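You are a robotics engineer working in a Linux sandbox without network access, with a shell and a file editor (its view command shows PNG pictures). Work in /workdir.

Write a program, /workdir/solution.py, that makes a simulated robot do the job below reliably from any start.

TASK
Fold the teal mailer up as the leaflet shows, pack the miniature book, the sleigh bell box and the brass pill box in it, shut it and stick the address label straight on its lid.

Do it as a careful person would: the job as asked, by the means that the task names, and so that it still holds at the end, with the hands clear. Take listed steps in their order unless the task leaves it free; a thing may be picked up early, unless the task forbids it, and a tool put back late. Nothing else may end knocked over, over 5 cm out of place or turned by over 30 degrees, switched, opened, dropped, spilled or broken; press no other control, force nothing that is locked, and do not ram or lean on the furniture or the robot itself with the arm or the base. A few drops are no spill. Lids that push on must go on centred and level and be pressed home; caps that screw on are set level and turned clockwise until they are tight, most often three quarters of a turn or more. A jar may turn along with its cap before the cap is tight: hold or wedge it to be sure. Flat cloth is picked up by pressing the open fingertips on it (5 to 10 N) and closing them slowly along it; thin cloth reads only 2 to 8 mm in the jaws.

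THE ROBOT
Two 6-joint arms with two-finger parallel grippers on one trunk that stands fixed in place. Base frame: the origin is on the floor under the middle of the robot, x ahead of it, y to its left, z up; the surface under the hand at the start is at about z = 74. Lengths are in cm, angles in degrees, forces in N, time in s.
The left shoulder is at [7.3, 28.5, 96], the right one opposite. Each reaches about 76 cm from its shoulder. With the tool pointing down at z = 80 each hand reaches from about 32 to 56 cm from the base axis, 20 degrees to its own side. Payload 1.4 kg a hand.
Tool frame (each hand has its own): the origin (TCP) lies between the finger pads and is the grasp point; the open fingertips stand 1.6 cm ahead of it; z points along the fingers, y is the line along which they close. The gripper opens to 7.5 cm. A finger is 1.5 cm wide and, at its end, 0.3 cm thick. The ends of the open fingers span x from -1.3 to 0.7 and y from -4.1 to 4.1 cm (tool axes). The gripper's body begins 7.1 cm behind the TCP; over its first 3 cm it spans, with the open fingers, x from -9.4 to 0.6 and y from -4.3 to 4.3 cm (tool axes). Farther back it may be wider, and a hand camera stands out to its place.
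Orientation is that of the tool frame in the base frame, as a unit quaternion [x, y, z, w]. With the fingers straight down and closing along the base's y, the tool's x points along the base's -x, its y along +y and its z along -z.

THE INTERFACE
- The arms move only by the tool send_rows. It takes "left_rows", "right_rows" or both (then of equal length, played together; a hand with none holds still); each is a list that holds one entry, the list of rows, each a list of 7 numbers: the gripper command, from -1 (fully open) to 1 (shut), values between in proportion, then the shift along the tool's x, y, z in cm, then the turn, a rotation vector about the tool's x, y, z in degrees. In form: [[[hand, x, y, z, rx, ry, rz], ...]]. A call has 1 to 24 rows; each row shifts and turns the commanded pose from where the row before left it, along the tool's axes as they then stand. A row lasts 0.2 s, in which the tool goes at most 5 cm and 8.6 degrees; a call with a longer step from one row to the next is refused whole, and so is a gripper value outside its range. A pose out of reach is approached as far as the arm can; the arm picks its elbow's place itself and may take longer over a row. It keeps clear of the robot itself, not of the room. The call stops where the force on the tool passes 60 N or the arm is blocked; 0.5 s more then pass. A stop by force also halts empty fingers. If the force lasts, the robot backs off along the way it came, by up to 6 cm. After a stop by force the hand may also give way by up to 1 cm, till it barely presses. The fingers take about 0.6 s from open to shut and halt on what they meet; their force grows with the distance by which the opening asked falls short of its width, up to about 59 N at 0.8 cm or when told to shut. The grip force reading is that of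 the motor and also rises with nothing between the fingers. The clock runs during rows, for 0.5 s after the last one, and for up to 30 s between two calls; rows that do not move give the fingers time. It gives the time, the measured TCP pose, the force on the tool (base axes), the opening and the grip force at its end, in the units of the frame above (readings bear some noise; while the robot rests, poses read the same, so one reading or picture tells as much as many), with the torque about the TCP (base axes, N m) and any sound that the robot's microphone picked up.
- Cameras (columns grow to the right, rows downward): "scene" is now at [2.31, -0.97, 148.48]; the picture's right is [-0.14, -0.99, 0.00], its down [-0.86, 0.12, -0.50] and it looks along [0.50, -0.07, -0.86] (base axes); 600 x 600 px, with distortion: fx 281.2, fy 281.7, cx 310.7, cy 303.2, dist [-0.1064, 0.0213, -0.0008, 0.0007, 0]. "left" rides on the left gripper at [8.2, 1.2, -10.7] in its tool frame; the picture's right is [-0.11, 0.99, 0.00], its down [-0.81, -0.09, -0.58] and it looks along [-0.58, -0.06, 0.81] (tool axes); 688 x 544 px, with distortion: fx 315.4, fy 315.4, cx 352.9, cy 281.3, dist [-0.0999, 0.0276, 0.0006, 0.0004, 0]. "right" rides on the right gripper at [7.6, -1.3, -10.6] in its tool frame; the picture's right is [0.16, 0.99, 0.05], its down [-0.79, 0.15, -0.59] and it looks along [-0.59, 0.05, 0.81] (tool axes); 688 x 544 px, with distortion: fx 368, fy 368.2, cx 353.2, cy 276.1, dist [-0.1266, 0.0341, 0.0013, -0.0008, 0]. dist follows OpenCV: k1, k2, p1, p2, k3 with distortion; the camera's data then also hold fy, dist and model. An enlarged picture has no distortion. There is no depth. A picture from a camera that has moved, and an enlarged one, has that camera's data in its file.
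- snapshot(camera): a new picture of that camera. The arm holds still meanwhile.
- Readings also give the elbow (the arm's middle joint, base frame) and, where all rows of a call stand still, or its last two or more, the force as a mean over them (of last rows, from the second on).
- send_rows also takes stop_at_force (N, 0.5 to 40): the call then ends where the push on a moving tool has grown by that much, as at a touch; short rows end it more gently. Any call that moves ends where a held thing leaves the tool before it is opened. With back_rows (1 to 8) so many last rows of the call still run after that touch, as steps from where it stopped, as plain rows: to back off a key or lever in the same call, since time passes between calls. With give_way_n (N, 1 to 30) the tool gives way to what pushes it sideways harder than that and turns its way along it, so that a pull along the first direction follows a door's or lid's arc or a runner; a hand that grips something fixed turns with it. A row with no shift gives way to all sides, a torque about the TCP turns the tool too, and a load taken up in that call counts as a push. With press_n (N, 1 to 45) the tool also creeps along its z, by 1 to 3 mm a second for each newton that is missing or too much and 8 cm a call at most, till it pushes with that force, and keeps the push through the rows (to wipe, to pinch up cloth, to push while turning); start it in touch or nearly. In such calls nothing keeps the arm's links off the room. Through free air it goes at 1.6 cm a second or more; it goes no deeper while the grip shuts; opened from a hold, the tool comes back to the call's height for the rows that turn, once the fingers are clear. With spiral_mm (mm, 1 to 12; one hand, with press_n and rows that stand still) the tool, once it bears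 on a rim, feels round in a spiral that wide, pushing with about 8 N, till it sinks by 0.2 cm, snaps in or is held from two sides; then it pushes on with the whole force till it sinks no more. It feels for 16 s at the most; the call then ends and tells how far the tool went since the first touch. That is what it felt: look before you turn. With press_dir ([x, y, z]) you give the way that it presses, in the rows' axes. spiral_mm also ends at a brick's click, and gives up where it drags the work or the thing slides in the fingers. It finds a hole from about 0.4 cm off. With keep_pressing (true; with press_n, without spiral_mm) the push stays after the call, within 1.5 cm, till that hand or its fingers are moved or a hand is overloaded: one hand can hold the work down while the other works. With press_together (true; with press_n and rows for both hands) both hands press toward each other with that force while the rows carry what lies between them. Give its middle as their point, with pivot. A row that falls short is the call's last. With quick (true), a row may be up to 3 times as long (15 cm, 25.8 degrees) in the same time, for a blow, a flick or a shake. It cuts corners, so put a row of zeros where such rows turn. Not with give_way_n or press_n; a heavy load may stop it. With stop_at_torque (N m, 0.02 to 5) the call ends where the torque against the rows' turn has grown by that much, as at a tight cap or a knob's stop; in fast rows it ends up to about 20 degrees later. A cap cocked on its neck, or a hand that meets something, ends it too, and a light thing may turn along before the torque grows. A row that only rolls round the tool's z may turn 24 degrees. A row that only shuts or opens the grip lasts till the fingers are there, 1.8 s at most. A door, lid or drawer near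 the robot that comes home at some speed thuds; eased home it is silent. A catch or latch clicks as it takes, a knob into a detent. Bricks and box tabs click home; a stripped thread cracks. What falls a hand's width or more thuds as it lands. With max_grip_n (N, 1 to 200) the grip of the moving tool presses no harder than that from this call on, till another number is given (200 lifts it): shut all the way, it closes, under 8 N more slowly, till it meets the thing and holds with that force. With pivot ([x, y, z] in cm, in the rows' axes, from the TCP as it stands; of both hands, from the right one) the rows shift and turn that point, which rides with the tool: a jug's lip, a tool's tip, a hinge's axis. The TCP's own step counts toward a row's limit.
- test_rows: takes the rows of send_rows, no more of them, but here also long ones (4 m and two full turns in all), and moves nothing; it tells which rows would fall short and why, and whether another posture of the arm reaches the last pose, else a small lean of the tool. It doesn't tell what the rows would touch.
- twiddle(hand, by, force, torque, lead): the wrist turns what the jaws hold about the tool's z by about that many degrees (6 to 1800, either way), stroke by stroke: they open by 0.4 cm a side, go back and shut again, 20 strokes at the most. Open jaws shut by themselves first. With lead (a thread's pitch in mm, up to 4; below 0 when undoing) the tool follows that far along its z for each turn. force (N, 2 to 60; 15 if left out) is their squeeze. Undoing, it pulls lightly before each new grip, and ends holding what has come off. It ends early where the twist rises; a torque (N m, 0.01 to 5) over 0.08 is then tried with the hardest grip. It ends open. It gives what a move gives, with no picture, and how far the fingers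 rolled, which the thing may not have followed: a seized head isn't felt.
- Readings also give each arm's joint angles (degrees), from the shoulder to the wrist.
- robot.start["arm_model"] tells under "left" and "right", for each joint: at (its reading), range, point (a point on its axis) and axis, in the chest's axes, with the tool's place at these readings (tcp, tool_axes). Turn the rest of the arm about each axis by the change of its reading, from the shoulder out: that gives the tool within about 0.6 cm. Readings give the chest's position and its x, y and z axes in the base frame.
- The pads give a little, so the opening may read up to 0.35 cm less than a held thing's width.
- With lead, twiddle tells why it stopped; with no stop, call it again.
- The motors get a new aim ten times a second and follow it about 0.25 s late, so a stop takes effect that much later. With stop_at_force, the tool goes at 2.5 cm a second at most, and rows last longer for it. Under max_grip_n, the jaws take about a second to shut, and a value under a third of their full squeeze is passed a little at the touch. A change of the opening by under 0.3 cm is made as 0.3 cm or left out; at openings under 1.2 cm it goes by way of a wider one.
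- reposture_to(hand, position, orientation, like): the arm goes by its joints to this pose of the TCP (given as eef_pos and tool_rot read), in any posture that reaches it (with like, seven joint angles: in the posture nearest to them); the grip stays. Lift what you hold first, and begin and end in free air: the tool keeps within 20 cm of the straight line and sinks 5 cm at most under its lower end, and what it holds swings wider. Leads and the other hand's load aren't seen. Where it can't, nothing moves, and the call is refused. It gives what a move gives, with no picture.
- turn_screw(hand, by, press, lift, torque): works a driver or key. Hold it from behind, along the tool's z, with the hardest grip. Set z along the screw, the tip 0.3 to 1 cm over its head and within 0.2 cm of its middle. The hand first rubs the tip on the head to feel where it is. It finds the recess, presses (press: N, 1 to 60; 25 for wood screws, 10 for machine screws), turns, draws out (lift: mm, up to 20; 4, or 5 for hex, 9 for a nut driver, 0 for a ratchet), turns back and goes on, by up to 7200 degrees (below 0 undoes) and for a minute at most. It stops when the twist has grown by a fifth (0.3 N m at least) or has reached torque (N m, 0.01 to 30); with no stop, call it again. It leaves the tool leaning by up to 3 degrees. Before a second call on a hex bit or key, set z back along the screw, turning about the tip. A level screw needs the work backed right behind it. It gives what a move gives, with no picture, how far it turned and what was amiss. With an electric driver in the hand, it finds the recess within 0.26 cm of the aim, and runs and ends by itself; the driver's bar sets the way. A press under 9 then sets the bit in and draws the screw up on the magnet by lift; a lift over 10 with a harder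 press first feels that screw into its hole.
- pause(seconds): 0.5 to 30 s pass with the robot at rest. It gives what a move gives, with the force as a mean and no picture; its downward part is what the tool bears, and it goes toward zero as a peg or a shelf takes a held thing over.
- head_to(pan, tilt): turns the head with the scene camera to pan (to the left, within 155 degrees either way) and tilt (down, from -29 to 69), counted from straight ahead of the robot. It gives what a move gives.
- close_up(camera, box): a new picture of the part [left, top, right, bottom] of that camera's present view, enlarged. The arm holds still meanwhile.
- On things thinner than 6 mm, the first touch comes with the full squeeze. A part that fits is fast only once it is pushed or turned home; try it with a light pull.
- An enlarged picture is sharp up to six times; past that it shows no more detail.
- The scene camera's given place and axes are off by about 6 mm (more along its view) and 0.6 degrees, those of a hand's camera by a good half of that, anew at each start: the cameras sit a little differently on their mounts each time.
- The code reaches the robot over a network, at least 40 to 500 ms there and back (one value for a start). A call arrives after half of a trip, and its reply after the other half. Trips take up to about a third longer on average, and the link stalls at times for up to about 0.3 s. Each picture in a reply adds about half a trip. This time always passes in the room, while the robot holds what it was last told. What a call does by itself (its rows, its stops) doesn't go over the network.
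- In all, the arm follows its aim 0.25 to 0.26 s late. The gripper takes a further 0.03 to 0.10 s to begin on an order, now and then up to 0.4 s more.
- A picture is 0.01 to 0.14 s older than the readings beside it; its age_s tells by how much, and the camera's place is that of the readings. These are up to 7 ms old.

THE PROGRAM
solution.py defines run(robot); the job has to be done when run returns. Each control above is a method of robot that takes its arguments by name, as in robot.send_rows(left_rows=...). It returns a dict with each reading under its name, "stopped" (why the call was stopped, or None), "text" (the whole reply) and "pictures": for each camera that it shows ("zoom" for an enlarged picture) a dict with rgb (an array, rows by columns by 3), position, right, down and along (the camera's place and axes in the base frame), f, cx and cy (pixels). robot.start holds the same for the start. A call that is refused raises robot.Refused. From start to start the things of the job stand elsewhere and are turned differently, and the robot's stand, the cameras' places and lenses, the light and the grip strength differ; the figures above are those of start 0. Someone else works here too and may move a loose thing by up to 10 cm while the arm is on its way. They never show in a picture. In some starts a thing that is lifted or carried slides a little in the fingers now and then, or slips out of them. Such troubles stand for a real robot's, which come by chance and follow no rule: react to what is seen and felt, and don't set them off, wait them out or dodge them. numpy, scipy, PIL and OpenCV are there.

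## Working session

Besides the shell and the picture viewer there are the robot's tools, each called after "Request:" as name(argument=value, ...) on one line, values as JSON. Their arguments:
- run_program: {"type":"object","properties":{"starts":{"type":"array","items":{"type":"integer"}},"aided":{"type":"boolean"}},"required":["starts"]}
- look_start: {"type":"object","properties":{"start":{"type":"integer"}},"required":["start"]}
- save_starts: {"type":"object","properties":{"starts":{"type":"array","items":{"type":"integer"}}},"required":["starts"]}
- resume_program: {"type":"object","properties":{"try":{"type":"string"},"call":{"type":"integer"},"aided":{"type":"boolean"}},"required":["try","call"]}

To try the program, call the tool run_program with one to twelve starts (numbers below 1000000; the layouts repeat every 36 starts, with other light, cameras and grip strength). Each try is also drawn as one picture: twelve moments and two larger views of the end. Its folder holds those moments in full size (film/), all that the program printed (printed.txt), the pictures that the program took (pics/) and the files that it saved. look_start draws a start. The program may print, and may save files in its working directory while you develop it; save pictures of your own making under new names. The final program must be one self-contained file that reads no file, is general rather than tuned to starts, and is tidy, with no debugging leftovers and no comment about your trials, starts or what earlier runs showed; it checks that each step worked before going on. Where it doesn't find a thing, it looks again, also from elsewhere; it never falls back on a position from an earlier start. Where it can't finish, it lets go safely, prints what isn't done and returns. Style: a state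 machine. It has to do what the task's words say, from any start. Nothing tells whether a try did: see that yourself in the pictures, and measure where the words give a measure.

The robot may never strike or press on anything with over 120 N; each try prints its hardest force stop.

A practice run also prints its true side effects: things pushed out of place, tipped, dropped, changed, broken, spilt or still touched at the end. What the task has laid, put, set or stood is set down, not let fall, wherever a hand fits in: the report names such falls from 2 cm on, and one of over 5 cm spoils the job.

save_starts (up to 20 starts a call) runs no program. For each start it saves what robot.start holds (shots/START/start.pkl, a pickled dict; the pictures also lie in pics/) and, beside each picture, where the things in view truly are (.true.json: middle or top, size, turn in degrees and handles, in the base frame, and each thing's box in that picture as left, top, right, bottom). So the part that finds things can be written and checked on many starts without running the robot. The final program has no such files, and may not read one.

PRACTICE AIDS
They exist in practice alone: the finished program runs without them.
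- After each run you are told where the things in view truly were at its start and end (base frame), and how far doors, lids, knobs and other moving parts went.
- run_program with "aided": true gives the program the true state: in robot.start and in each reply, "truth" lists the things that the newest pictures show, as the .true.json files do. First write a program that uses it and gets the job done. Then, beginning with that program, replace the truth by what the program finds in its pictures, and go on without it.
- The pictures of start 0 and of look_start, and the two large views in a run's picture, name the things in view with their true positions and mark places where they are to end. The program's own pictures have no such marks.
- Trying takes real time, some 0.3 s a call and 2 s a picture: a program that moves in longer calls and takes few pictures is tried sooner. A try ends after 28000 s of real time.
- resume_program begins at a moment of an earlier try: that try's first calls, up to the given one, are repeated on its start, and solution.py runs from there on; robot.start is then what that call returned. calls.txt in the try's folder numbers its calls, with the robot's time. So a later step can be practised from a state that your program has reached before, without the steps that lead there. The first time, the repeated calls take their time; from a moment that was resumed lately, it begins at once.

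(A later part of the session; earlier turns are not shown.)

```bash
cd /workdir && cat src/g_fold.py
```

```text
# ---- Folding ---------------------------------------------------------------------------------------------------------

class Folding(Handling):
    """The steps that turn the blank into an open box."""

    def pry_wing(self, thrust):
        """Bends the lid's right wing up by the friction of a fingertip on its edge, easing the thrust as it rises."""
        arm, crease, R = self.rig.right, Crease(("wing", 1), {}, 19.6), turn(Y, 8) @ hand((0, -28), 78)
        spot, angle = fingertip(R, X, 5.5), max(self.mailer.angles["wing", 1], 0)

        def edge(out, up, inward=0.0, down=0.0):
            return self.station(crease.at(0, WING + out, up - CARD), R, 5.5, -inward * X - down * Z, spot)

        def lifted(a, inward, up):
            push = up * crease.out(a + 90) - inward * crease.out(a)
            return self.station(hinge + WING * crease.out(a), R, 5.5, push, spot)

        def fingertip_now():
            return apply(inv(self.mailer.T) @ arm.pose(), spot)

        self.swing({arm: edge(1.0, 4.0)})
        self.work(arm, [edge(0.9, 0.45), edge(0.8, 0, 0, 1)], 3)
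        self.work(arm, [edge(-0.2, 0, 2.5, down) for down in (1, 1, 1, 2)], 1.5)
        self.work(arm, [edge(-0.2, 0, thrust - 1, down) for down in (3.5, 3.5, 2, 1)], 3)
        self.feel('pushed', arm)
        hinge, up = fingertip_now() - WING * crease.out(angle), 0.5
        for _ in range(18):
            self.work(arm, [lifted(angle + 4, np.interp(angle, (14, 26), (thrust, 5.5)), up)] * 2, 3)
            chord = fingertip_now() - hinge
            self.feel(f'up {up:.1f} {angle:.0f}', arm)
            if abs(np.linalg.norm(chord) - WING) > 0.8:
                break
            before, angle = angle, math.degrees(math.atan2(chord[2], chord[0]))
            up += 0.6 * (angle - before < 6)
            if angle > 44:
                break
        self.peek(f'pry {angle:.0f}', arm)
        self.work(arm, [edge(-0.8, 3.0, 1.5), edge(0.7, 3.6), edge(1.0, 6.0)], 4)

    def lift_wing(self):
        """Leaves the lid's right wing raised far enough for the fingers to take hold of it."""
        wing = ("wing", 1)
        self.look({"front": (0, 100), "back": (0, 100), wing: (-10, 110)})
        if self.mailer.angles["back"] < 10 and self.mailer.angles[wing] < 15:
            self.pin(self.rig.left, (-5, 17), hand((-25, -28), 75))
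            for thrust in (9.5, 11.0, 12.0, 12.0):
                self.pry_wing(thrust if self.mailer.angles[wing] < 4 else 5.5)
                self.look({wing: (0, 110)}, arms=[self.rig.right])
                if self.mailer.angles[wing] >= 15:
                    break
            self.withdraw(-1)
        return self.mailer.angles["back"] >= 10 or self.mailer.angles[wing] >= 15

    def swerved(self, point, R):
        """An orientation of the right hand at a point, turned clockwise as far as its joints need."""
        return max((turn(Z, -swerve) @ R for swerve in range(0, 25, 3)),
                   key=lambda R: min(self.rig.right.joints_for(self.station(point, R).pose)[1], 8))

    def on_wing(self, back, depth=2.3, opening=0.0, push=0.0, tip=0.0):
        """The right hand's station on the lid's wing, with the blank tipped up about its front crease."""
        wing, skew = (np.interp(back + tip, (0, 30, 60, 90, 115, 140), row)
                      for row in ((29, 27, 20, 10, -6, -26 - 6 * self.attempt), (-15, -12, -2, 10, 17, 22)))
        places = folded({"back": back, "lid": 3 * push, ("wing", 1): wing + tip / 10})
        point = apply(places["wing", 1], (14.05 - depth, 18.6, CARD / 2))
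        R = self.swerved(point, places["wing", 1][:3, :3] @ pointing(turn(Z, skew) @ X, Y))
        tipped = about(-HALF_WIDE * Y, X, tip)
        return self.station(apply(tipped, point), tipped[:3, :3] @ R, opening, push * (tipped @ places["lid"])[:3, 2])

    def pinch_wing(self, back):
        """Slides the right hand onto the raised wing and grips it, with the back wall at an angle."""
        arm, wing = self.rig.right, ("wing", 1)
        slope = max(np.interp(back, (0, 60), (30, 12)), self.mailer.angles[wing] - 12)
        edge = Crease(wing, self.mailer.angles, 18.1).at(self.mailer.angles[wing], WING, -0.55 - 0.8 * (back > 10))
        wrist = turn(Z, np.interp(back, (20, 90), (-15, 10))) @ X
        R = self.swerved(edge, turn(X, back) @ turn(Y, -slope) @ pointing(wrist, Y))

        def near(depth, opening):
            return self.station(edge + depth * R[:, 2], R, opening, spot=fingertip(R, turn(X, back) @ -Z, opening))

        self.swing({arm: near(-3, 3.0)})
        self.work(arm, [near(-1, 3.0), near(2.2, 3.0)], 3)
        if self.shut(arm, [near(2.2, 1.2), self.on_wing(back)], 18, 2) < 0.1:
            raise Trouble("the fingers miss the lid's wing")

    def release_wing(self, back):
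        """The fingers spread as they draw back, or else the wing would ride along on the lower one."""
        stations = [self.on_wing(back, opening=2.5)] * 4 + [self.on_wing(back, depth, 4.4) for depth in (0.3, -3)]
        self.rig.move({self.rig.right: stations}, 6, max_grip_n=200)

    def crease_front(self):
        """Pins the front wall and tips the rest of the blank up by the wing, which leaves the wall a little raised."""
        arm = self.rig.right
        if self.mailer.angles["front"] < 14:
            self.pin(self.rig.left, (-3, -7.8), hand((-22, -10), 30), force=22)
            self.pinch_wing(0)
            top = 42 + 4 * self.attempt
            self.work(arm, [self.on_wing(7 * share, push=1.3 * share, tip=tip)
                            for share, tip in ((0.5, 6), (1, 14), (1, 24), (1, 33), (1, top))], 5)
            self.peek('tipped', arm)
            self.rig.wait(3)
            self.work(arm, [self.on_wing(3, tip=30), self.on_wing(0, tip=20)], 5)
            self.withdraw(-1)
            self.peek('unpinned', arm)
            self.rig.move({arm: [self.on_wing(0, tip=tip) for tip in (10, 0)]}, 5)
            self.peek('laid', arm)
            self.release_wing(0)
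            self.peek('released', arm)
            self.withdraw(1)
            self.look({"front": (0, 60), ("wing", 1): (15, 40)}, 3)
        return self.mailer.angles["front"] >= 12

    def raise_front(self):
        """Pushes the front wall well past upright, so that it stands once it has sprung back."""
        arm, start = self.rig.right, self.mailer.angles["front"]
        crease, R = Crease("front", {}, 2.5), hand((20, -16), 180)

        def on(a, gap=0.0, push=0.0):
            shaft, overlap = max(a, 74), np.interp(a, (70, 130), (2.1, 1.1))
            point = crease.at(a, 6.24) - overlap * crease.out(shaft) - 0.35 * crease.out(shaft + 90) - gap * Y
            return self.station(np.r_[point[:2], max(point[2], 0.7)], R, 0.0, push * crease.out(max(a + 90, 140)))

        if start <= 68:
            self.pin(self.rig.left, (1, 4.5), hand((-40, -3), 75), force=24)
            self.swing({arm: raised(on(start, 1.5), 4)})
            self.sight(arm, reaches=(1.5,))
            self.work(arm, [raised(on(start, 1.8), 2), on(start, 1.5), on(start)], 4)
            self.peek('under', arm)
            self.work(arm, [on(a, push=5.5 + 0.5 * self.attempt) for a in np.linspace(start + 3, 141, 11)], 3)
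            self.peek('over', arm)
            self.rig.wait(15)
            self.work(arm, [on(a) for a in range(140, 59, -20)] + [backed(on(60), 5)], 6)
            self.withdraw(1, -1)
            self.look({"front": (0, 110)})
        return self.mailer.angles["front"] > 68

    def clear_back(self):
        """Slides the blank back if it has strayed from where the back wall can be raised."""
        return self.lies_at(self.work_place(39.5, (-3, 5), ROOM_FOR_BACK), 2.5) or self.place_blank()

    def back_stands(self):
        """Whether the back wall is up, and the lid's wing flat enough to let the side flap by."""
        return self.mailer.angles["back"] > 64 and self.mailer.angles["wing", 1] < 13 + 2 * self.attempt

    def raise_back(self):
        """Swings the back wall well past upright by the lid's wing; the pinning hand makes way halfway."""
        arm, back = self.rig.right, max(self.mailer.angles["back"], 0)
        if self.back_stands():
            return True
        self.pin(self.rig.left, (-4, -1), hand((-25, -22), 85))
        self.pinch_wing(back)
        self.work(arm, [self.on_wing(max(angle, back), push=2.6) for angle in (8, 20, 30, 45, 60, 78)], 5)
        self.peek(78, arm)
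        self.work(arm, [self.on_wing(60, push=1), self.on_wing(max(42, back))], 5)
        self.mailer.angles.update({"back": max(42, back), ("wing", 1): 19})
        self.withdraw(-1)
        self.pin(self.rig.left, (-21.8, -0.6), hand((-17, 0), 0), OPEN, 30)
        self.work(arm, [self.on_wing(max(angle, back), push=2.3) for angle in (55, 70, 85, 100, 115, 128, 139)], 5)
        self.peek(139, arm)
        self.rig.wait(12)
        self.work(arm, [self.on_wing(angle) for angle in (130, 115, 100, 85)], 6)
        self.release_wing(85)
        self.mailer.angles["back"] = 78
        self.withdraw(1, -1)
        self.look({"front": (50, 110), "back": (0, 110), ("wing", 1): (-20, 40)}, 3)
        return self.back_stands()

    def push_ear(self, ear, over):
        """Swings an ear to an angle, holds it there and lets it spring back."""
        (kind, s), arm, start = ear, self.arms[ear[1]], self.mailer.angles[ear]
        front = kind == "front ear"
        crease = Crease(ear, self.mailer.angles, -7.0 if front else 7.0)
        upward = Crease(ear, self.mailer.angles, -8.0 if front else 8.0).centre - crease.centre
        fixtures = Boxes(self.fixtures.values())
        wing = Boxes([box for name, *box in zip(NAMES, self.mailer.places(), OUTLINES) if name == ("wing", s)])
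        # The hand's leans and heading: the usual first ones, the last ones, and first ones that dodge obstacles.
        if front:
            usual, last, dodges = (40, -12, 98), (55, -8, 120), block((40,), (-12, -7, -2, 3), (98,))
        else:
            usual, last, dodges = (35, 5, 93), (50, -33, 53), block((22, 35), range(-35, 6, 10), (0, 45, 93, 120))

        def leaning(first, angle, gap=0.0, force=0.0, beyond=0.0):
            R = sided(s, *(np.interp(angle, (0, 160), pair) for pair in zip(first, last)))
            radius = np.interp(angle, (0, 90, 150), (3.5, 3.8, 4.3)) + beyond
            clear = max(1.1 + 0.05 * abs(first[1] - usual[1]) - 0.28 * beyond, 0.6 * beyond) + 0.3 * self.attempt
            point = crease.at(angle, radius, -0.6 - gap * clear) + beyond * upward
            return self.station(point, R, 0.0, force * crease.out(angle + 90))

        def merit(first):
            stations = leaning(first, start, 1, beyond=3), leaning(first, start, 1), backed(leaning(first, 70), 7)
            rooms = [min(arm.room(T, fixtures), 4 * arm.room(T, wing) + 2.5) for T, _, _ in stations]
            return min(2.5, *rooms) - np.abs(first - usual) @ (0.015, 0.015, 0.003)

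        dodge = max(dodges, key=merit)
        on = partial(leaning, dodge)
        self.swing({arm: on(start, 1, beyond=3)})
        self.work(arm, [on(start, 1), on(start)], 6)
        self.work(arm, [on(angle, force=1.6) for angle in np.linspace(start + 12, over, 8)], 4)
        self.peek(f'ear {dodge} {merit(dodge):.1f}', arm)
        self.rig.wait(5)
        self.work(arm, [on(angle) for angle in np.linspace(over - 15, 70, 4)] + [backed(on(70), 7)], 7)

    def fold_ears(self, s):
        """Folds in those of one side's two ears that do not stand square yet."""
        ears = {("front ear", s): 156, ("back ear", s): 162}
        self.look(dict.fromkeys(ears, (-10, 130)))
        loose = [ear for ear in ears if self.mailer.angles[ear] < 84]
        if loose:
            self.slide_box((-7, 7), ROOM_FOR_EARS if s < 0 else flipped(ROOM_FOR_EARS))
            self.pin(self.arms[-s], (-2.5 * s, -1), sided(-s, 0, -25), 5.0)
            for ear in loose:
                self.push_ear(ear, ears[ear] + 3 * self.attempt)
                self.mailer.angles[ear] = 92
            self.withdraw(s, -s)
            self.look({"front": (40, 100), "back": (40, 100), **dict.fromkeys(ears, (0, 130))})
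        return all(self.mailer.angles[ear] >= 84 - 2 * self.attempt for ear in ears)

    def clear_ears(self):
        """Where the flat right flap keeps the box too near the things on its left, bends it up to clear the tray."""
        if self.clearance(ROOM_FOR_EARS)(self.work_place(40.5, (-7, 7), ROOM_FOR_EARS)) < 0.3:
            return True
        return self.slide_box((-3, 10), ROOM_FOR_FLAP) and self.raise_flap(1)

    def behind_flap(self, s, angle, radius=10.3, force=0.0):
        """The shut fingertips' station on a circle about a side flap's lowest crease."""
        crease, R = Crease(("outer", s), {}, -0.3), sided(s, np.interp(angle, (20, 110), (38, 20)), -22)
        return self.station(crease.at(angle, radius), R, 0.0, force * crease.out(angle + 90))

    def look_at_side(self, s):
        """Measures a side flap as it lies or has sprung back; a rolled one that does not lean out is seated."""
        creases, rolled = [("outer", s), ("top", s), ("inner", s)], self.curl(s) > 170
        pictures = self.look({} if s in self.seated else {creases[0]: (0, 92)})

        def fit(angles):
            return agreement(self.mailer.places(dict(zip(creases, angles))), pictures, carried_by(creases[0]), 0.35)

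        best = max(((outer, share * curl, (1 - share) * curl)
                    for outer, curl, share in product(range(0, 61, 3), range(0, 127, 6), (0.5, 0.85))), key=fit)
        log('side', best, fit(best))
        if rolled and self.mailer.angles[creases[0]] > 62 and fit(best) < 10:
            self.seated.add(s)
        self.mailer.angles.update(zip(creases, (90, 90, 90) if s in self.seated else best))

    def curl(self, s):
        """How far a side wall's inner half is rolled over; 180 is all the way."""
        return self.mailer.angles["top", s] + self.mailer.angles["inner", s]

    def raise_flap(self, s):
        """Tips the box up by its front wall, gets the other hand's fingertips under a side flap and bends that up."""
        arm, holder, on = self.arms[s], self.arms[-s], partial(self.behind_flap, s)
        self.look_at_side(s)
        if self.curl(s) > 45:
            return True
        if self.mailer.angles["outer", s] < 25:
            self.grip_front(-s)
            self.swing({arm: on(20, 16.5)})
            self.rig.move({holder: [self.on_front(-s, tip=4.5)] * 3, arm: [on(15, 15.5), on(3, 14.2), on(4, 12.0)]}, 4)
            self.peek('under', arm)
            self.rig.move({holder: [self.on_front(-s, tip=4.5), self.on_front(-s, down=6.0)],
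                           arm: [on(12, 11.0, 0.5), on(25, force=1.5)]}, 3)
            self.work(arm, [on(angle, force=1.5) for angle in (35, 50, 65, 80, 92)], 4)
            self.peek('bent', arm)
            self.work(arm, [on(70), on(45), on(25, 15)], 8)
            self.release_front(-s)
            self.withdraw(s)
            self.look_at_side(s)
        return self.mailer.angles["outer", s] >= 25

    def press_ears(self, s):
        """Stands the front and back walls upright by pressing the fingers' flanks down on the two ears of one side.

        The ears are brought square under a light load: askew, they would act as a toggle and shove the box aside.
        """
        arm, place, creases = self.arms[s], self.mailer.T, ("front", "back", ("front ear", s), ("back ear", s))

        def spots(angles, along):
            places = folded(dict(zip(creases, angles)))
            x, y = np.array([12.42, 11.76]) + along * np.array([2.48, -1.36])
            return [apply(places[ear], (s * x, way * y, CARD / 2)) for ear, way in zip(creases[2:], (-1, 1))]

        def on(angles, force=0.0, lift=0.0):
            near, far = spots(angles, along)
            R = turn(np.cross(Y, unit(far - near)), math.degrees(1)) @ sided(s, 45, 0, 0)
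            point = (near + far) / 2 + (lift - 0.025 * force) * Z
            return self.station(point, R, np.linalg.norm(far - near) - 0.25, -force * Z, FLANK)

        start, goal = np.array([self.mailer.angles[name] for name in creases]), np.array([88.0, 88.0, 84.0, 84.0])
        along = next((t for t in np.arange(0.3, 1, 0.02) if np.linalg.norm(np.subtract(*spots(start, t))) < 7.6), 1.0)
        self.swing({arm: on(start, lift=7)})
        self.rig.move({arm: [on(start, lift=1.0)]})
        self.rig.move({arm: [on(start + share * (goal - start), 15 * share) for share in np.linspace(0, 1, 9)]}, 2)
        for tolerance in (0, 4, 5, 7):
            self.peek(f'pressed 22 {goal.round()}', arm)
            self.look(dict(zip(creases, [(50, 100)] * 2 + [(65, 120)] * 2)), arms=self.arms.values())
            angles = np.array([self.mailer.angles[name] for name in creases])
            lack = 88 - np.r_[angles[:2], [angles[2:].mean()] * 2]
            if apart(place, self.mailer.T)[0] > 2.2 or np.abs(lack[:2]).max() > 15:
                break
            if np.abs(lack).max() < tolerance:
                return
            # The box turns along with the hand, so the hand goes by the box's first place.
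            goal, self.mailer.T = np.clip(goal + (0.85, 0.85, 0.7, 0.7) * lack, 72, 99), place
            self.rig.move({arm: [on(goal, force) for force in (15, 15, 15, 22, 22)]}, 2)
        raise Trouble("the front and back walls do not stand upright")

    def roll_side(self, s, brace):
        """Stands a side wall up and rolls its inner half over the ears, while the other hand holds the mailer."""
        arm, place, self.rig.clicks = self.arms[s], self.mailer.T, 0
        work, crease = partial(self.work, arm, brace=brace), Crease(("outer", s), {}, -0.3)

        def rolling(angle, lean, gap=9.0):
            top, radius = min(angle - 12, 90), np.interp(angle, (62, 85, 102, 135, 150), (4.0, 2.4, 2.0, 3.0, 4.2))
            roll = Crease(("inner", s), {("outer", s): 89, ("top", s): top}, -0.3)
            push = 13 / (radius + 0.3) * roll.out(angle - top + 90) * [angle < 90, 1, 1] - (gap < 1) * 2.0 * s * X
            point, R = roll.at(angle - top, radius, -0.15), sided(s, lean, -25)
            opening = min(OPEN, (HALF_LONG + CARD / 2 + gap - s * point[0]) / math.cos(math.radians(lean)))
            return self.station(point, R, opening, push, fingertip(R, -s * X, opening))

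        def nudging(angle, force=0.0, radius=7.5):
            R, push = sided(s, 42, -25), force * crease.out(angle + 90)
            return self.station(crease.at(angle, radius), R, 3.5, push, fingertip(R, -s * X, 3.5))

        def gathering(angle, force=0.0):
            lean, radius = (np.interp(angle, (5, 32, 89), row) for row in ((30, 45, 24), (6.3, 5.0, 5.0)))
            R, push = sided(s, lean, -25), force * crease.out(angle + 90)
            return self.station(crease.at(max(angle, 6), radius, -0.2), R, OPEN, push, fingertip(R, s * X, OPEN))

        def pinching(opening, lean, down=0.0):
            R, push = sided(s, -lean, -25), 0.1 * lean * s * X - down * Z
            return self.station((10.1 * s, -0.3, 1.1), R, opening, push, fingertip(R, s * X, max(opening, 1.1)))

        # Creases soften as they are bent: the more the flap is curled already, the lower it has to be pushed.
        start = self.mailer.angles["outer", s]
        if self.curl(s) > 80:
            self.swing({arm: raised(backed(gathering(start - 20), 4), 4)})
            work([gathering(start - 20), gathering(start - 5)], 6)
            work([gathering(angle, 2.5) for angle in np.linspace(start + 5, 89, 5)], 3)
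        elif self.curl(s) > 25:
            self.swing({arm: nudging(25, radius=11)})
            work([nudging(30), *(nudging(angle, 1.8) for angle in (45, 60, 75, 90, 106))], 3)
            self.peek('nudged', arm)
            work([rolling(85, 27, 0)], 3)
        else:
            self.swing({arm: self.behind_flap(s, start - 15, 13)})
            work([self.behind_flap(s, angle, 10.6, force)
                  for angle, force in np.linspace((start - 10, 0), (108, 1.2), 6)], 4)
            work([rolling(62, 20)], 1.5)
            work([rolling(75, 24), rolling(85, 27), rolling(85, 27, 0)], 3)
        self.peek('rolling', arm)
        self.mailer.angles.update({("top", s): 70, ("inner", s): 20})
        self.look({("outer", s): (60, 92)}, 2.5)
        if apart(place, self.mailer.T)[0] > 1.8:
            raise Trouble("the box slides from under the holding hand")
        work([rolling(85, 27, 0), rolling(102, 24, 0), rolling(118, 15, 0), rolling(135, 6, 0.1)], 2)
        self.peek('135', arm)
        work([rolling(150, 1, 0.2), *[pinching(3.6, 2, 2.5)] * 3], 2)
        self.peek('low', arm)
        rocking = [pinching(0.0, lean, 1) for lean in np.repeat([2, -5, 2], [6, 2, 4])]
        for force in (22, 36, 60):
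            self.rig.move({arm: rocking}, 1, max_grip_n=force)
            self.peek('squeezed', arm)
            if arm.opening < 1.15:
                break
        if not 0.6 < arm.opening < 1.15:
            raise Trouble("a side wall does not roll over")
        self.mailer.angles.update({"front": 89, "back": 90, ("outer", s): 90, ("top", s): 90, ("inner", s): 90,
                                   ("front ear", s): 90, ("back ear", s): 90})
        self.rig.move({arm: [pinching(1.5, 2)] * 4})
        return self.seat_tabs(s)

    def seat_tabs(self, s):
        """The fingers hold a rolled wall's tabs over their slots without clamping it; the palm clicks them home."""
        arm = self.arms[s]

        def palming(lift, opening, force=0.0):
            point = EAR_X * s, -3.3, 6.7 + lift - 0.02 * force
            return self.station(point, sided(s, 0, -46), opening, -force * Z, PALM)

        for opening, load in ((0.88, 0), (0.88, 7), (0.95, 0), (0.8, 12), (0.8, 0), (0.95, 4), (1.02, 0), (0.7, 7)):
            self.rig.move({arm: [palming(0.8, arm.grip), *[palming(0.8, 1.5)] * 3]}, 2, PALM)
            self.rig.move({arm: [palming(0.8 * (load == 0), gap, load) for gap in [1.5] + [opening] * 5]}, 2, PALM)
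            self.peek(f'leaned {opening}', arm)
            self.rig.move({arm: [palming(0, opening, 27)] * 4}, 2, PALM)
            self.peek(f'palm {apply(inv(self.mailer.T) @ arm.pose(), PALM).round(1)}', arm)
            if self.rig.clicks >= 2:
                self.seated.add(s)
                break
        leaving = [palming(0, opening, 3), *[palming(0, 2.5, 3)] * 4, palming(2, 4), palming(8, 4)]
        self.rig.move({arm: leaving}, 5, PALM, max_grip_n=200)
        self.withdraw(s, -s)
        log('clicks', self.rig.clicks)
        self.look_at_side(s)
        return s in self.seated

    def first_side(self):
        if 1 in self.seated:
            return True
        self.look({(ear, s): (70, 120) for ear in ("front ear", "back ear") for s in (-1, 1)})
        self.look({"front": (40, 100), "back": (40, 100)})
        self.press_ears(-1)
        return self.roll_side(1, brace=0.0)

    def second_side(self):
        if -1 in self.seated:
            return True
        self.pin(self.rig.right, (5.5, -0.5), sided(1, 10, -23))
        return self.roll_side(-1, brace=0.5)

    def on_front(self, s, opening=0.0, height=3.4, tip=0.0, down=0.0):
        """A hand's station astride the front wall, with the box tipped toward that hand's side."""
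        angle, tipped = min(self.mailer.angles["front"], 90), about(20 * s * X, s * Y, tip)
        R = tipped[:3, :3] @ turn(X, 90 - angle) @ sided(s, 20, 0, 180)
        return self.station(apply(tipped, Crease("front", {}, -1.8 * s).at(angle, height)), R, opening, -down * Z)

    def grip_front(self, s):
        arm = self.arms[s]
        self.swing({arm: self.on_front(s, 4.5, 11)})
        self.rig.move({arm: [self.on_front(s, 4.5)]}, 6)
        if not 0.1 < self.shut(arm, [self.on_front(s)], 22) < 0.8:
            raise Trouble("the fingers miss the front wall")

    def release_front(self, s):
        away = [self.on_front(s), *[self.on_front(s, 4.0)] * 5, self.on_front(s, 4.0, 11)]
        self.rig.move({self.arms[s]: away}, max_grip_n=200)
        self.withdraw(s)

    def slide_box(self, span, room):
        """Takes the box by its front wall and slides it, facing the robot, to where it has room."""
        goal = self.work_place(40.5, span, room)
        if not self.lies_at(goal, 1.2):
            self.grip_front(1)
            self.mailer.T = goal
            self.rig.move({self.rig.right: [self.on_front(1)] * 4}, 5)
            self.release_front(1)
            self.look()
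        return self.lies_at(goal, 2)
```

```bash
cd /workdir && cat src/d_rig.py src/f_job.py src/k_main.py
```

```text
# ---- Arms and their moves --------------------------------------------------------------------------------------------

class Trouble(Exception):
    """A step of the job cannot be carried out."""


OPEN = 7.5
FRICTION_LAG = np.array([0.14, 0.33, 0.27, 0.2, 0.3, 0.3])
JOINT_STIFFNESS = np.array([78.0, 78.0, 78.0, 11.0, 11.0, 11.0])
# Spots of the hand in its tool frame.
TIP, FLANK, PALM = np.array([(0.1, 0.0, 1.6), (-1.6, 0.0, 0.9), (0.6, 0.0, -7.1)])
MID_POSTURE = np.array([0.0, 30.0, 100.0, 35.0, 0.0, 0.0])
# Spreads of an arm's errors: joint zeros, gains and bends, swivel play, link lengths, base, camera aim.
ARM_SPREAD = np.repeat([2.5, 0.25, 0.2, 0.15, 0.23, 0.9, 0.8, 0.3], [6, 6, 6, 1, 4, 3, 3, 3])


class Boxes:
    """Obstacles, each given by a frame and the corners that it bounds."""

    def __init__(self, boxes):
        self.frames = np.array([inv(frame) for frame, _ in boxes])
        self.low, self.high = (np.array([[bound(corners, 0)] for _, corners in boxes]) for bound in (np.min, np.max))

    def gaps(self, points):
        """Each point's distance from the nearest box, negative inside."""
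        local = points @ self.frames[:, :3, :3].transpose(0, 2, 1) + self.frames[:, None, :3, 3]
        beyond = np.maximum(self.low - local, local - self.high)
        return (np.linalg.norm(np.maximum(beyond, 0), axis=2) + np.minimum(beyond.max(2), 0)).min(0)


CHEST = Boxes([(np.eye(4), block((-12, 15), (-42, 42), (79, 84))), (np.eye(4), block((-12, 10), (-7, 7), (84, 150))),
               *((pose(p=(6, y, 84)), block((-5, 5), (-5, 5), (0, 16))) for y in (-30, 30))])
# Shifts of the hand at the start and at the end of a swing.
DETOURS = sorted(product((0 * Z, 8 * Z, 15 * Z, 8 * X, 8 * Z - 7 * X), repeat=2), key=lambda pair: np.abs(pair).sum())

# A hand's pose, its opening (None keeps it) and the force in newtons that its fingertips exert there.
Station = namedtuple("Station", "pose opening push", defaults=(None, (0.0, 0.0, 0.0)))


class Arm:
    """An arm's readings and command, and the calibration that links them to the hand's true pose."""

    def __init__(self, start, name):
        self.name, self.side = name, 1 if name == "right" else -1
        self.kinematics = Kinematics(start, name)
        self.read(start)
        self.command, self.grip, self.adrift = self.reading, self.opening, True
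        self.given_mount = inv(self.reading) @ Picture(start["pictures"][name]).T
        self.camera_at = self.given_mount[:3, 3]
        self.errors, self.lead = np.zeros(len(ARM_SPREAD)), np.zeros(6)
        self.sightings = []
        self.aim, self.push = self.pose(), np.zeros(3)

    def read(self, reply):
        self.reading = pose(Rotation.from_quat(reply[self.name + "_tool_rot"]).as_matrix(),
                            reply[self.name + "_eef_pos"])
        self.opening = reply[self.name + "_opening"]

    def mount(self):
        return pose(self.given_mount[:3, :3] @ turn(self.errors[29:], 1.0), self.camera_at)

    def model(self, q, play, slopes=False):
        """The true tool pose at these joint readings, and if asked how it changes with the errors."""
        e = self.errors
        swing = (q - MID_POSTURE - [35 * self.side, 0, 0, 0, 0, 0]) / [50, 50, 50, 50, 50, 80]
        T, points, axes = self.kinematics.chain(
            q + e[:6] + e[6:12] * swing + e[12:18] * swing ** 2 + np.eye(6)[0] * e[18] * play)
        links = np.diff(points[:5], axis=0) / self.kinematics.lengths[:, None]
        T = twist(e[23:29], points[0]) @ pose(p=e[19:23] @ links) @ T
        if not slopes:
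            return T
        camera = T @ self.mount()
        joints = np.c_[np.radians(np.cross(axes, camera[:3, 3] - points)), axes]
        base = np.c_[np.radians(np.cross(np.eye(3), camera[:3, 3] - points[0])), np.eye(3)]
        return T, np.vstack([joints, joints * swing[:, None], joints * swing[:, None] ** 2, joints[0] * play,
                             np.c_[links, 0 * links], np.eye(6)[:3], base,
                             np.c_[np.zeros((3, 3)), camera[:3, :3].T]]).T

    def play(self):
        return self.lead[0] / FRICTION_LAG[0]

    def at(self, q):
        return self.model(q, self.play())

    def pose(self):
        return self.at(self.kinematics.solve(self.reading)[0])

    def joints_for(self, T):
        """The joint readings at which the hand truly has this pose, and their spare range."""
        q, spare = self.kinematics.solve(T)
        for _ in range(3):
            q, spare = self.kinematics.solve(self.kinematics.chain(q + self.errors[:6])[0]
                                             @ inv(self.model(q, self.play())) @ T, self.errors[:6])
        return q, spare

    def within_reach(self, T, spot=TIP, spare=3.0, most=20):
        """The pose, leaned toward the shoulder and rolled about a spot of the hand as far as the joints need."""
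        point = apply(T, spot)
        axis = unit(np.cross(point - self.kinematics.base, Z))
        for lean in range(most):
            option = about(point, axis, lean) @ T
            q, left = self.joints_for(option)
            excess = abs(q[5]) + spare + 0.5 - self.kinematics.range[5, 1]
            if 0 < excess < 15:
                option = option @ about(spot, Z, -excess * np.sign(q[5]))
                left = self.joints_for(option)[1]
            if left >= spare:
                return option
        return T

    def give(self, q, spot=TIP):
        """By how many degrees each joint yields to a newton at a spot of the hand, along each axis."""
        T, points, axes = self.kinematics.chain(q)
        return np.degrees(np.cross(axes, apply(T, spot) - points) / 100 / JOINT_STIFFNESS[:, None])

    def pushing(self):
        """The force that the fingertips exert, from how far the joints lag behind their command."""
        q, wanted = (self.kinematics.solve(T)[0] for T in (self.reading, self.command))
        return np.linalg.lstsq(self.give(q), wanted - self.lead - q, rcond=None)[0]

    def solids(self):
        """Convex hulls around the arm; the first five, the gripper, show in its own camera."""
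        T, half = self.pose(), self.opening / 2
        parts = [block((-9.7, 0.9), (-4.6, 4.6), (-10.5, -6.8))]
        for s in (-1, 1):
            parts += [np.vstack([block((-0.6, 0.8), (half - 0.15, half + 0.45), (1.75,)),
                                 block((-6.5, 0.9), (half - 0.15, half + 2.2), (-4.4,))]) * [1, s, 1],
                      block((-9.6, 0.9), (half - 0.15, half + 2.4), (-7, -4.2)) * [1, s, 1]]
        parts += [block((-8, -1), (-3.5, 3.5), (-20, -10)),
                  np.vstack([block((-1, 0), (-1.2, 1.2), (-13, -10)),
                             self.camera_at + block((-2, 3), (-2.3, 2.3), (-3.5, 1))])]
        joints, cube = self.kinematics.chain(self.kinematics.solve(T)[0])[1], block(*[(-4, 4)] * 3)
        return [apply(T, part) for part in parts] + [np.vstack([a + cube, b + cube])
                                                     for a, b in zip(joints[1:4], joints[2:5])]

    def gaps(self, q, opening, obstacles):
        """About how many cm a posture keeps from the joints' ends, and each part from the chest and obstacles."""
        def balls(T, joints, axes):
            return np.vstack([joints[2:5], (joints[2] + joints[3]) / 2, joints[4] - 4 * axes[4], apply(T, parts)])

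        parts = np.vstack([self.camera_at, block((-8, -4.4, -1), (-3.5, 3.5), (-8,)),
                           *(block((x,), (-opening / 2, opening / 2), (z,)) for x, z in ((-1.5, -3), (0, 1)))])
        radii = np.repeat([4, 2, 0.6], [5, 9, 2])
        true = balls(self.at(q), *self.kinematics.chain(q + self.errors[:6])[1:])
        chest = np.minimum(CHEST.gaps(true), CHEST.gaps(balls(*self.kinematics.chain(q)))) - 1.5
        nearest = np.minimum(obstacles.gaps(true), chest)
        return np.r_[((self.kinematics.range - q[:, None]) * [-1, 1]).min() / 3, nearest - radii]

    def room(self, T, obstacles):
        """The least of those gaps at a pose, the fingers' apart."""
        q, spare = self.joints_for(T)
        return min(spare / 3, self.gaps(q, OPEN, obstacles)[:-4].min())

    def camera_room(self, station):
        """How far the camera keeps from the chest in the pose that is commanded to get a station's push."""
        q = self.joints_for(station.pose)[0]
        return CHEST.gaps(apply(self.kinematics.chain(q + self.give(q) @ station.push)[0], [self.camera_at]))[0] - 4

    def way(self, end, opening, obstacles, speed):
        """Postures, a row apart, that lead to an end posture directly or else by the freest detour."""
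        start, best = self.joints_for(self.aim)[0], None
        wanted = np.minimum(np.minimum(self.gaps(start, opening, obstacles), self.gaps(end, opening, obstacles)), 2.5)
        for first, last in DETOURS:
            marks = [start, *(self.joints_for(pose(p=shift) @ self.at(q))[0]
                              for shift, q in ((first, start), (last, end)) if np.any(shift)), end]
            postures = []
            for a, b in zip(marks, marks[1:]):
                poses = [self.at(q) for q in np.linspace(a, b, 5)]
                rows = 4 * max(max(np.divide(apart(A, B), (0.2 * speed, 7.6))) for A, B in zip(poses, poses[1:]))
                postures += [*np.linspace(a, b, max(1, math.ceil(rows)) + 1)[1:]]
            lack = max((wanted - self.gaps(q, opening, obstacles)).max() for q in postures)
            if best is None or lack < best[0] - 0.3:
                best = lack, postures
            if best[0] < 0.6:
                break
        log('way', self.name, best[0], first, last) if best[0] > .6 else 0
        return best[1]

    def calibrate(self):
        """Fits the errors to the camera poses that were measured against the mailer."""
        for _ in range(5):
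            H, g = np.diag(ARM_SPREAD ** -2.0), -self.errors / ARM_SPREAD ** 2
            for q, play, seen, spread in self.sightings:
                T, J = self.model(q, play, slopes=True)
                camera = T @ self.mount()
                miss = np.r_[seen[:3, 3] - camera[:3, 3], rotvec(seen @ inv(camera))]
                weight = np.linalg.inv(spread + 0.08 ** 2 * np.eye(6))
                H, g = H + J.T @ weight @ J, g + J.T @ weight @ miss
            self.errors = self.errors + np.linalg.solve(H, g)


class Rig:
    """Moves the hands along paths of true poses and takes pictures."""

    def __init__(self, robot):
        self.robot = robot
        self.left, self.right = (Arm(robot.start, name) for name in HANDS)
        self.arms = {-1: self.left, 1: self.right}
        self.scene_mount = np.eye(4)
        self.clicks = 0

    def take(self, reply):
        for arm in self.arms.values():
            arm.read(reply)
        self.clicks += reply["text"].count("click")
        return reply

    def wait(self, seconds=0.5):
        self.take(self.robot.pause(seconds=seconds))

    def move(self, paths, speed=10.0, bearing=TIP, **options):
        """Leads hands through their stations or plain poses, all in step; bearing is the spot that pushes."""
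        tracks = {arm: [Station(arm.aim, arm.grip, arm.push)] for arm in paths}
        for stations in zip(*paths.values()):
            legs = {}
            for arm, station in zip(paths, stations):
                start, (T, opening, push) = tracks[arm][-1], station if isinstance(station, tuple) else Station(station)
                legs[arm] = (start, Station(T, start.opening if opening is None else opening, np.array(push, float)))
            rows = max(max(np.divide((*apart(a.pose, b.pose), np.linalg.norm(a.push - b.push)),
                                     (0.2 * speed, min(7.0, 2.5 + 0.5 * speed), 2.5))) for a, b in legs.values())
            rows = max(1, math.ceil(rows - 0.02))
            for arm, (a, b) in legs.items():
                tracks[arm] += [Station(between(a.pose, b.pose, share), a.opening + share * (b.opening - a.opening),
                                        a.push + share * (b.push - a.push)) for share in np.arange(1, rows + 1) / rows]
        return self.follow({arm: track[1:] for arm, track in tracks.items()}, bearing, **options)

    def follow(self, tracks, bearing=TIP, **options):
        """Sends tracks of stations that lie a row apart, once all of them are known to be within reach."""
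        tracks = {arm: [Station(arm.within_reach(T), *rest) for T, *rest in track] for arm, track in tracks.items()}
        joints = {arm: [arm.joints_for(T) for T, _, _ in [Station(arm.aim)] + track] for arm, track in tracks.items()}
        for arm, postures in joints.items():
            worst = min(postures[1:], key=lambda posture: posture[1])
            if worst[1] < 0.5:
                raise Trouble(f"the {arm.name} hand cannot reach along its path (joints {worst[0].round()})")
        first = 0
        while first < len(next(iter(tracks.values()))):
            rows = {arm.name + "_rows": [[self.row(arm, track[k], joints[arm][k][0], joints[arm][k + 1][0], bearing)
                                          for k in range(first, min(first + 24, len(track)))]]
                    for arm, track in tracks.items()}
            idle = {arm: arm.reading for arm in self.arms.values() if arm not in tracks}
            reply = self.take(self.robot.send_rows(**rows, **options))
            # A thing that leaves the fingers, or a pose that is barely missed, only interrupts the move.
            hitch = re.search(r"row (\d+).*(held thing left|short by 0\.\d cm and [0-3]\.)", reply["text"])
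            first += int(hitch[1]) if hitch else 24
            if reply["stopped"] or "out of reach" in reply["text"]:
                # A stop sets the commanded poses of both hands to the measured ones.
                for arm in self.arms.values() if reply["stopped"] else tracks:
                    arm.command, arm.adrift = idle.get(arm, arm.reading), True
                    if not hitch:
                        arm.aim, arm.push = arm.pose(), np.zeros(3)
                if not hitch:
                    raise Trouble(f"a move was cut short ({reply['stopped'] or 'out of reach'})")
                for arm in idle:
                    self.follow({arm: [Station(arm.aim, arm.grip, arm.push)] * 2})

    def anchor(self, arm):
        """Gives a resting arm its commanded pose anew, since a stopped call leaves that pose in doubt."""
        self.take(self.robot.reposture_to(hand=arm.name, position=arm.command[:3, 3].tolist(),
                                          orientation=Rotation.from_matrix(arm.command[:3, :3]).as_quat().tolist()))
        arm.adrift = False

    @staticmethod
    def row(arm, station, before, after, bearing):
        """The row for one step; each joint's command leads by what friction and the push hold it back."""
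        arm.aim, arm.grip, arm.push = station
        arm.lead = np.clip(arm.lead + after - before, -FRICTION_LAG, FRICTION_LAG)
        command = arm.kinematics.chain(after + arm.lead + arm.give(after, bearing) @ arm.push)[0]
< truncated lines 270-324 >
...ves and looks that all steps share."""

    def __init__(self, robot):
        self.rig = Rig(robot)
        self.arms = self.rig.arms
        self.scene = self.mailer = self.label = None
        self.table, self.fixtures, self.seated, self.attempt = 74.0, {}, set(), 0

    def obstacles(self, arm=None, place=None):
        """The table, the mailer at its own or another place, what stands around and, for an arm, the other hand."""
        boxes = [(pose(p=self.table * Z), TABLE), *self.fixtures.values()]
        if self.mailer:
            place = self.mailer.T if place is None else place
            boxes += zip((place @ T for T in folded(self.mailer.angles).values()), OUTLINES)
        if arm:
            other = self.arms[-arm.side]
            boxes += [(other.aim, block((-10, 1.5), (-5.5, 5.5), (-21, -4))),
                      (other.aim, other.camera_at + block((-8, 3), (-3, 3), (-3, 3)))]
        return Boxes(boxes)

    def swing(self, goals, speed=18.0):
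        """Brings hands to their stations or plain poses through free air."""
        ways = {}
        for arm, goal in goals.items():
            T, grip, _ = goal if isinstance(goal, Station) else Station(goal)
            grip = arm.grip if grip is None else grip
            end, spare = arm.joints_for(arm.within_reach(T))
            if spare < 0.5:
                raise Trouble(f"the {arm.name} hand cannot reach its station (joints {end.round()})")
            ways[arm] = [Station(arm.at(q), grip, np.zeros(3)) for q in arm.way(end, grip, self.obstacles(arm), speed)]
        rows = max(map(len, ways.values()))
        self.rig.follow({arm: way + way[-1:] * (rows - len(way)) for arm, way in ways.items()})

    def rest(self, *arms):
        """Takes hands up and aside, out of the head's view."""
        self.swing({arm: pose(hand((-15, 10 * arm.side)), (28, -47 * arm.side, 103)) for arm in arms})
        for arm in arms:
            if arm.adrift:
                log('anchor', arm.name, arm.reading[:3, 3])
                self.rig.anchor(arm)
                log('anchored', arm.reading[:3, 3])

    def overview(self):
        """An enlarged picture of the mailer from the head."""
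        pixels = self.scene.project(np.vstack([*map(apply, self.mailer.places(), OUTLINES)]))
        middle, half = (pixels.min(0) + pixels.max(0)) / 2, np.ptp(pixels, axis=0).max() / 2 + 18
        return self.rig.picture(box=np.clip([*middle - half, *middle + half], 0, len(self.scene.rgb)))

    def springy(self):
        """Ranges for the bent creases that no rolled side wall locks."""
        locked = {name for s in self.seated for name in NAMES
                  if name in ("front", "back") or name[0] != "wing" and name[1] == s}
        return {name: (0.3 * angle, 92 if name[0] == "outer" else angle + 30)
                for name, angle in self.mailer.angles.items() if angle > 15 and name not in locked}

    def look(self, ranges=(), slide=1.5, arms=()):
        """Measures the mailer's place and angles anew; ranges bound the creases that may have moved.

        After a poor match it searches the table, and then allows for creases that have sprung back. It gives the
        pictures that it took last.
        """
        T, angles, results = self.mailer.T, self.mailer.angles, []
        for sprung, lost in product(({}, self.springy()), (False, True)):
            self.mailer.T, self.mailer.angles = T, dict(angles)
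            if lost:
                search_mailer(self.mailer, self.rig.picture(), 16, range(-48, 49, 8))
            pictures = [self.overview(), *map(self.rig.picture, arms)]
            expected, matched = track_mailer(self.mailer, pictures, 4 if sprung else slide, sprung | dict(ranges))
            log('tipshift', *[self.mailer.T[:3, :3].T @ (apply(p.T @ inv(p.arm.mount()), TIP) - apply(p.arm.pose(), TIP)) for p in pictures[1:]]) if arms else 0
            log('LOOK', self.mailer.T[:2, 3].round(1), round(rotvec(self.mailer.T)[2], 1), fmt({k: self.mailer.angles[k] for k in [*sprung, *ranges]}, -1), f'{matched.sum()}/{expected.sum():.0f}', *[f'{nm(n)}:{b}/{a:.0f}' for n, a, b in zip(NAMES, expected, matched) if n in ranges and b < .5 * a], '| true', truth_text())
            merit = matched.sum() - (0.3 if sprung else 0.2) * expected.sum()
            results.append((merit, self.mailer.T, self.mailer.angles))
            if matched.sum() >= 0.6 * expected.sum():
                return pictures
        merit, self.mailer.T, self.mailer.angles = max(results, key=lambda result: result[0])
        if merit < 0:
            self.mailer.T, self.mailer.angles = T, angles
            raise Trouble("the mailer is lost from sight")
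        return pictures

    def turn_head(self, pan, tilt):
        self.rig.take(self.rig.robot.head_to(pan=pan, tilt=tilt))
        self.scene = self.rig.picture()

    def find_blank(self):
        """Finds the flat blank, and by its known shape the table's height and the head camera's aim."""
        self.rest(*self.arms.values())
        self.turn_head(*((0, 62), (20, 55), (-20, 55))[self.attempt % 3])
        mailer = Mailer(pose(p=(42, 0, self.table)))
        if search_mailer(mailer, self.scene, 32, range(0, 360, 8)) < 0.45:
            return False
        self.mailer = mailer
        view = self.overview()
        given = view.T
        expected, matched, _ = fit_mailer(mailer, [view], 3.0, {}, [(1.5, 0.7)], (2.5, 1.5, 0.8, 0.4, 0.2))
        shift = pose(p=given[:3, 3] - view.T[:3, 3])
        mailer.T = shift @ mailer.T
        log('blank', mailer.T[:3, 3], rotvec(mailer.T)[2], matched.sum(), expected.sum(), truth_text())
        if matched.sum() < 0.4 * expected.sum():
            return False
        self.table, self.rig.scene_mount = mailer.T[2, 3], inv(given) @ shift @ view.T
        return True

    def find_label(self, picture):
        """Finds the label on its feeder in a picture from the head."""
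        rough, _ = match_label(picture, pose(p=(42, 28, self.table + FEEDER_HIGH)), 36, 0.4, range(-180, 1, 10))
        self.label, match = match_label(picture, rough, 2, 0.2, range(0, 360, 3))
        self.fixtures["feeder"] = self.label, np.vstack([FEEDER, LABEL])
        log('label', self.label[:3, 3], rotvec(self.label)[2], match, true_of('address label'))
        return match > 0.33

    def survey(self):
        """Finds what stands around the blank: the label's feeder, the tray and the open carton."""
        if self.attempt:
            self.turn_head(*((12, 58), (-12, 58), (0, 52))[self.attempt % 3])
            self.look()
        self.scene = picture = self.rig.picture()
        tops = [find_thing(picture, thing, pose(p=(42, -30, self.table + 2)), 34, 0.25) for thing in THINGS]
        middles = [found[0][:2, 3] for found in tops if found]
        if len(middles) < 2:
            return False
        self.fixtures["tray"] = find_tray(picture, pose(p=(*np.mean(middles, 0), self.table)))
        T, match = find_carton(picture, pose(p=(64, 34, self.table)))
        if match > 0.25:
            self.fixtures["carton"] = T, CARTON
        log({k: (T[:2, 3].round(1), round(rotvec(T)[2])) for k, (T, _) in self.fixtures.items()}, match, true_of('order tray'))
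        return self.find_label(picture)

    def sight(self, arm, slack=1.5, reaches=()):
        """Refines an arm's calibration by its camera's view of the mailer, whose angles may be off by some degrees."""
        self.rig.wait()
        picture = self.rig.picture(arm)
        expected, matched, spread = fit_mailer(self.mailer, [picture], 0.0, dict.fromkeys(NAMES[1:], slack),
                                               [(2.0, 5.0)], (*reaches, 0.8, 0.4, 0.2, 0.2))
        log(arm.name, int(expected.sum()), matched.sum(), 'miss', picture.T[:3, 3] - (arm.pose() @ arm.mount())[:3, 3]); before = apply(arm.pose(), TIP)
        if matched.sum() > max(80, 0.4 * expected.sum()):
            arm.sightings.append((arm.kinematics.solve(arm.reading)[0], arm.play(), picture.T, spread[-6:, -6:]))
            arm.calibrate()
            arm.aim = arm.pose()
        log('sight', arm.name, int(expected.sum()), matched.sum(), apply(picture.T @ inv(arm.mount()), TIP) - before, apply(arm.pose(), TIP) - before) if slack else 0
        return picture

    def calibrate(self, s):
        """Looks at the blank from many poses with one hand and fits that arm's errors."""
        arm, pictures, place = self.arms[s], [], self.mailer.T
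        arm.sightings, arm.errors, arm.camera_at = [], 0 * arm.errors, arm.given_mount[:3, 3]
        arm.aim, obstacles = arm.pose(), self.obstacles()
        for shift, lean, heading in VIEWS:
            middle = apply(place, (0, 5, 0)) + np.multiply(shift, (1, s, 1))
            turns = [hand(np.multiply(lean, (1, s)), s * heading * share) for share in (1, 0.6)]
            views = [arm.within_reach(pose(R, middle + extra), TIP, 6, 50)
                     for extra in (0, 4 * X, 5 * Z, 9 * X, 5 * (X + Z + s * Y), 14 * X) for R in turns]
            with suppress(Trouble):
                self.swing({arm: Station(max(views, key=lambda T: min(arm.room(T, obstacles), 3)), OPEN)})
            pictures.append(self.sight(arm, 0.0, (4.0, 3.0, 2.0) * (len(arm.sightings) < 2) + (1.5,)))
        for _ in range(3):
            arm.camera_at = sight_fingertips(arm, pictures)
            arm.calibrate()
        log(len(arm.sightings), 'camera', arm.camera_at - arm.given_mount[:3, 3], 'zeros', arm.errors[:6].round(1))
        self.rest(arm)
        self.look()
        return len(arm.sightings) >= 6 and apart(place, self.mailer.T)[0] < 0.4


# ---- The state machine -----------------------------------------------------------------------------------------------

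# A state's action, which tells whether its check passed, and the state to go back to if not (None: itself).
State = namedtuple("State", "action fallback", defaults=(None,))
ATTEMPTS = 8


class Job(Labelling):
    """The state machine: each state that passes its check leads to the next one."""

    def __init__(self, robot):
        super().__init__(robot)
        self.troubles = Trouble, robot.Refused, ValueError, cv2.error

    def states(self):
        return {
            "find the blank": State(self.find_blank),
            "survey the table": State(self.survey),
            "calibrate the left arm": State(partial(self.calibrate, -1)),
            "calibrate the right arm": State(partial(self.calibrate, 1)),
            "lay the blank ready": State(self.place_blank),
            "lift the lid's wing": State(self.lift_wing, "lay the blank ready"),
            "crease the front wall": State(self.crease_front, "lay the blank ready"),
            "raise the front wall": State(self.raise_front, "lay the blank ready"),
            "make room for the back wall": State(self.clear_back),
            "raise the back wall": State(self.raise_back, "lay the blank ready"),
            "fold the right ears in": State(partial(self.fold_ears, 1)),
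            "make room for the left ears": State(self.clear_ears),
            "fold the left ears in": State(partial(self.fold_ears, -1)),
            "make room for the right side": State(partial(self.slide_box, (-3, 10), ROOM_FOR_FLAP)),
            "bend the right side up": State(partial(self.raise_flap, 1), "fold the right ears in"),
            "roll the right side over": State(self.first_side, "fold the left ears in"),
            "set the left ears again": State(partial(self.fold_ears, -1)),
            "make room for the left side": State(partial(self.slide_box, (-10, 3), flipped(ROOM_FOR_FLAP))),
            "bend the left side up": State(partial(self.raise_flap, -1), "set the left ears again"),
            "roll the left side over": State(self.second_side, "make room for the left side"),
            "make room for packing": State(partial(self.slide_box, (-7, 4), ROOM_FOR_PACKING + ROOM_FOR_LID)),
            "pack the pill box": State(partial(self.pack, PILL_BOX, 0)),
            "pack the sleigh bell box": State(partial(self.pack, BELL_BOX, -1)),
            "pack the book": State(partial(self.pack, BOOK, 1)),
            "make room for the lid": State(partial(self.slide_box, (-8, 5), ROOM_FOR_LID)),
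            "fold the right wing": State(partial(self.fold_wing, 1)),
            "fold the left wing": State(partial(self.fold_wing, -1)),
            "fold the tuck flap": State(self.fold_tuck),
            "lower the lid": State(self.lower_lid),
            "shut the lid": State(self.close_lid),
            "turn the box to the label": State(self.face_label),
            "peel the label": State(self.peel_label),
            "lay the label on the lid": State(self.lay_label, "peel the label"),
            "press the label down straight": State(self.press_label),
        }

    def let_go(self):
        """Sets down what a hand carries, frees both hands and takes them to rest."""
        for arm in sorted(self.arms.values(), key=lambda arm: -arm.push[2]):
            T, opening = arm.pose(), min(arm.opening + 1.5, OPEN) if 0.02 < arm.opening - arm.grip else None
            if arm.grip == 0 and arm.opening > 3:
                T = pose(p=(self.table + 0.8 - apply(T, TIP)[2]) * Z) @ T
                with suppress(*self.troubles):
                    self.rig.move({arm: [T]}, 3, stop_at_force=12)
                T = arm.pose()
            with suppress(*self.troubles):
                if T[2, 3] < self.table + 24:
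                    clear = pose(p=2 * Z - 6 * T[:3, 2]) @ T
                    self.rig.move({arm: [T, *[Station(T, opening)] * 3, clear]}, 4, max_grip_n=200)
            for _ in range(2):
                with suppress(*self.troubles):
                    self.rest(arm)
                    break
                with suppress(*self.troubles):
                    self.rig.move({arm: [pose(p=2 * Z - 8 * arm.side * Y) @ arm.pose()]}, 5, stop_at_force=15)

    def run(self, name=None, stop=None):
        states = self.states()
        names, failures = list(states), dict.fromkeys(states, 0)
        name = name or names[0]
        while name and name != stop:
            self.attempt = min(failures[name], 3)
            log('STATE', name, self.attempt or '')
            try:
                passed = states[name].action()
                if not passed:
                    print(f"The check failed after trying to {name}")
            except self.troubles as trouble:
                log('TROUBLE', [f'{f.name}:{f.lineno}' for f in traceback.extract_tb(trouble.__traceback__)][1:], trouble)
                print(f"Trouble trying to {name}: {trouble}")
                self.let_go()
                passed = False
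            failures[name] += not passed
            if failures[name] >= ATTEMPTS:
                self.let_go()
                print("Not done: " + ", ".join(names[names.index(name):]))
                return
            name = [*names, None][names.index(name) + 1] if passed else states[name].fallback or name
            self.checkpoint(name)
```

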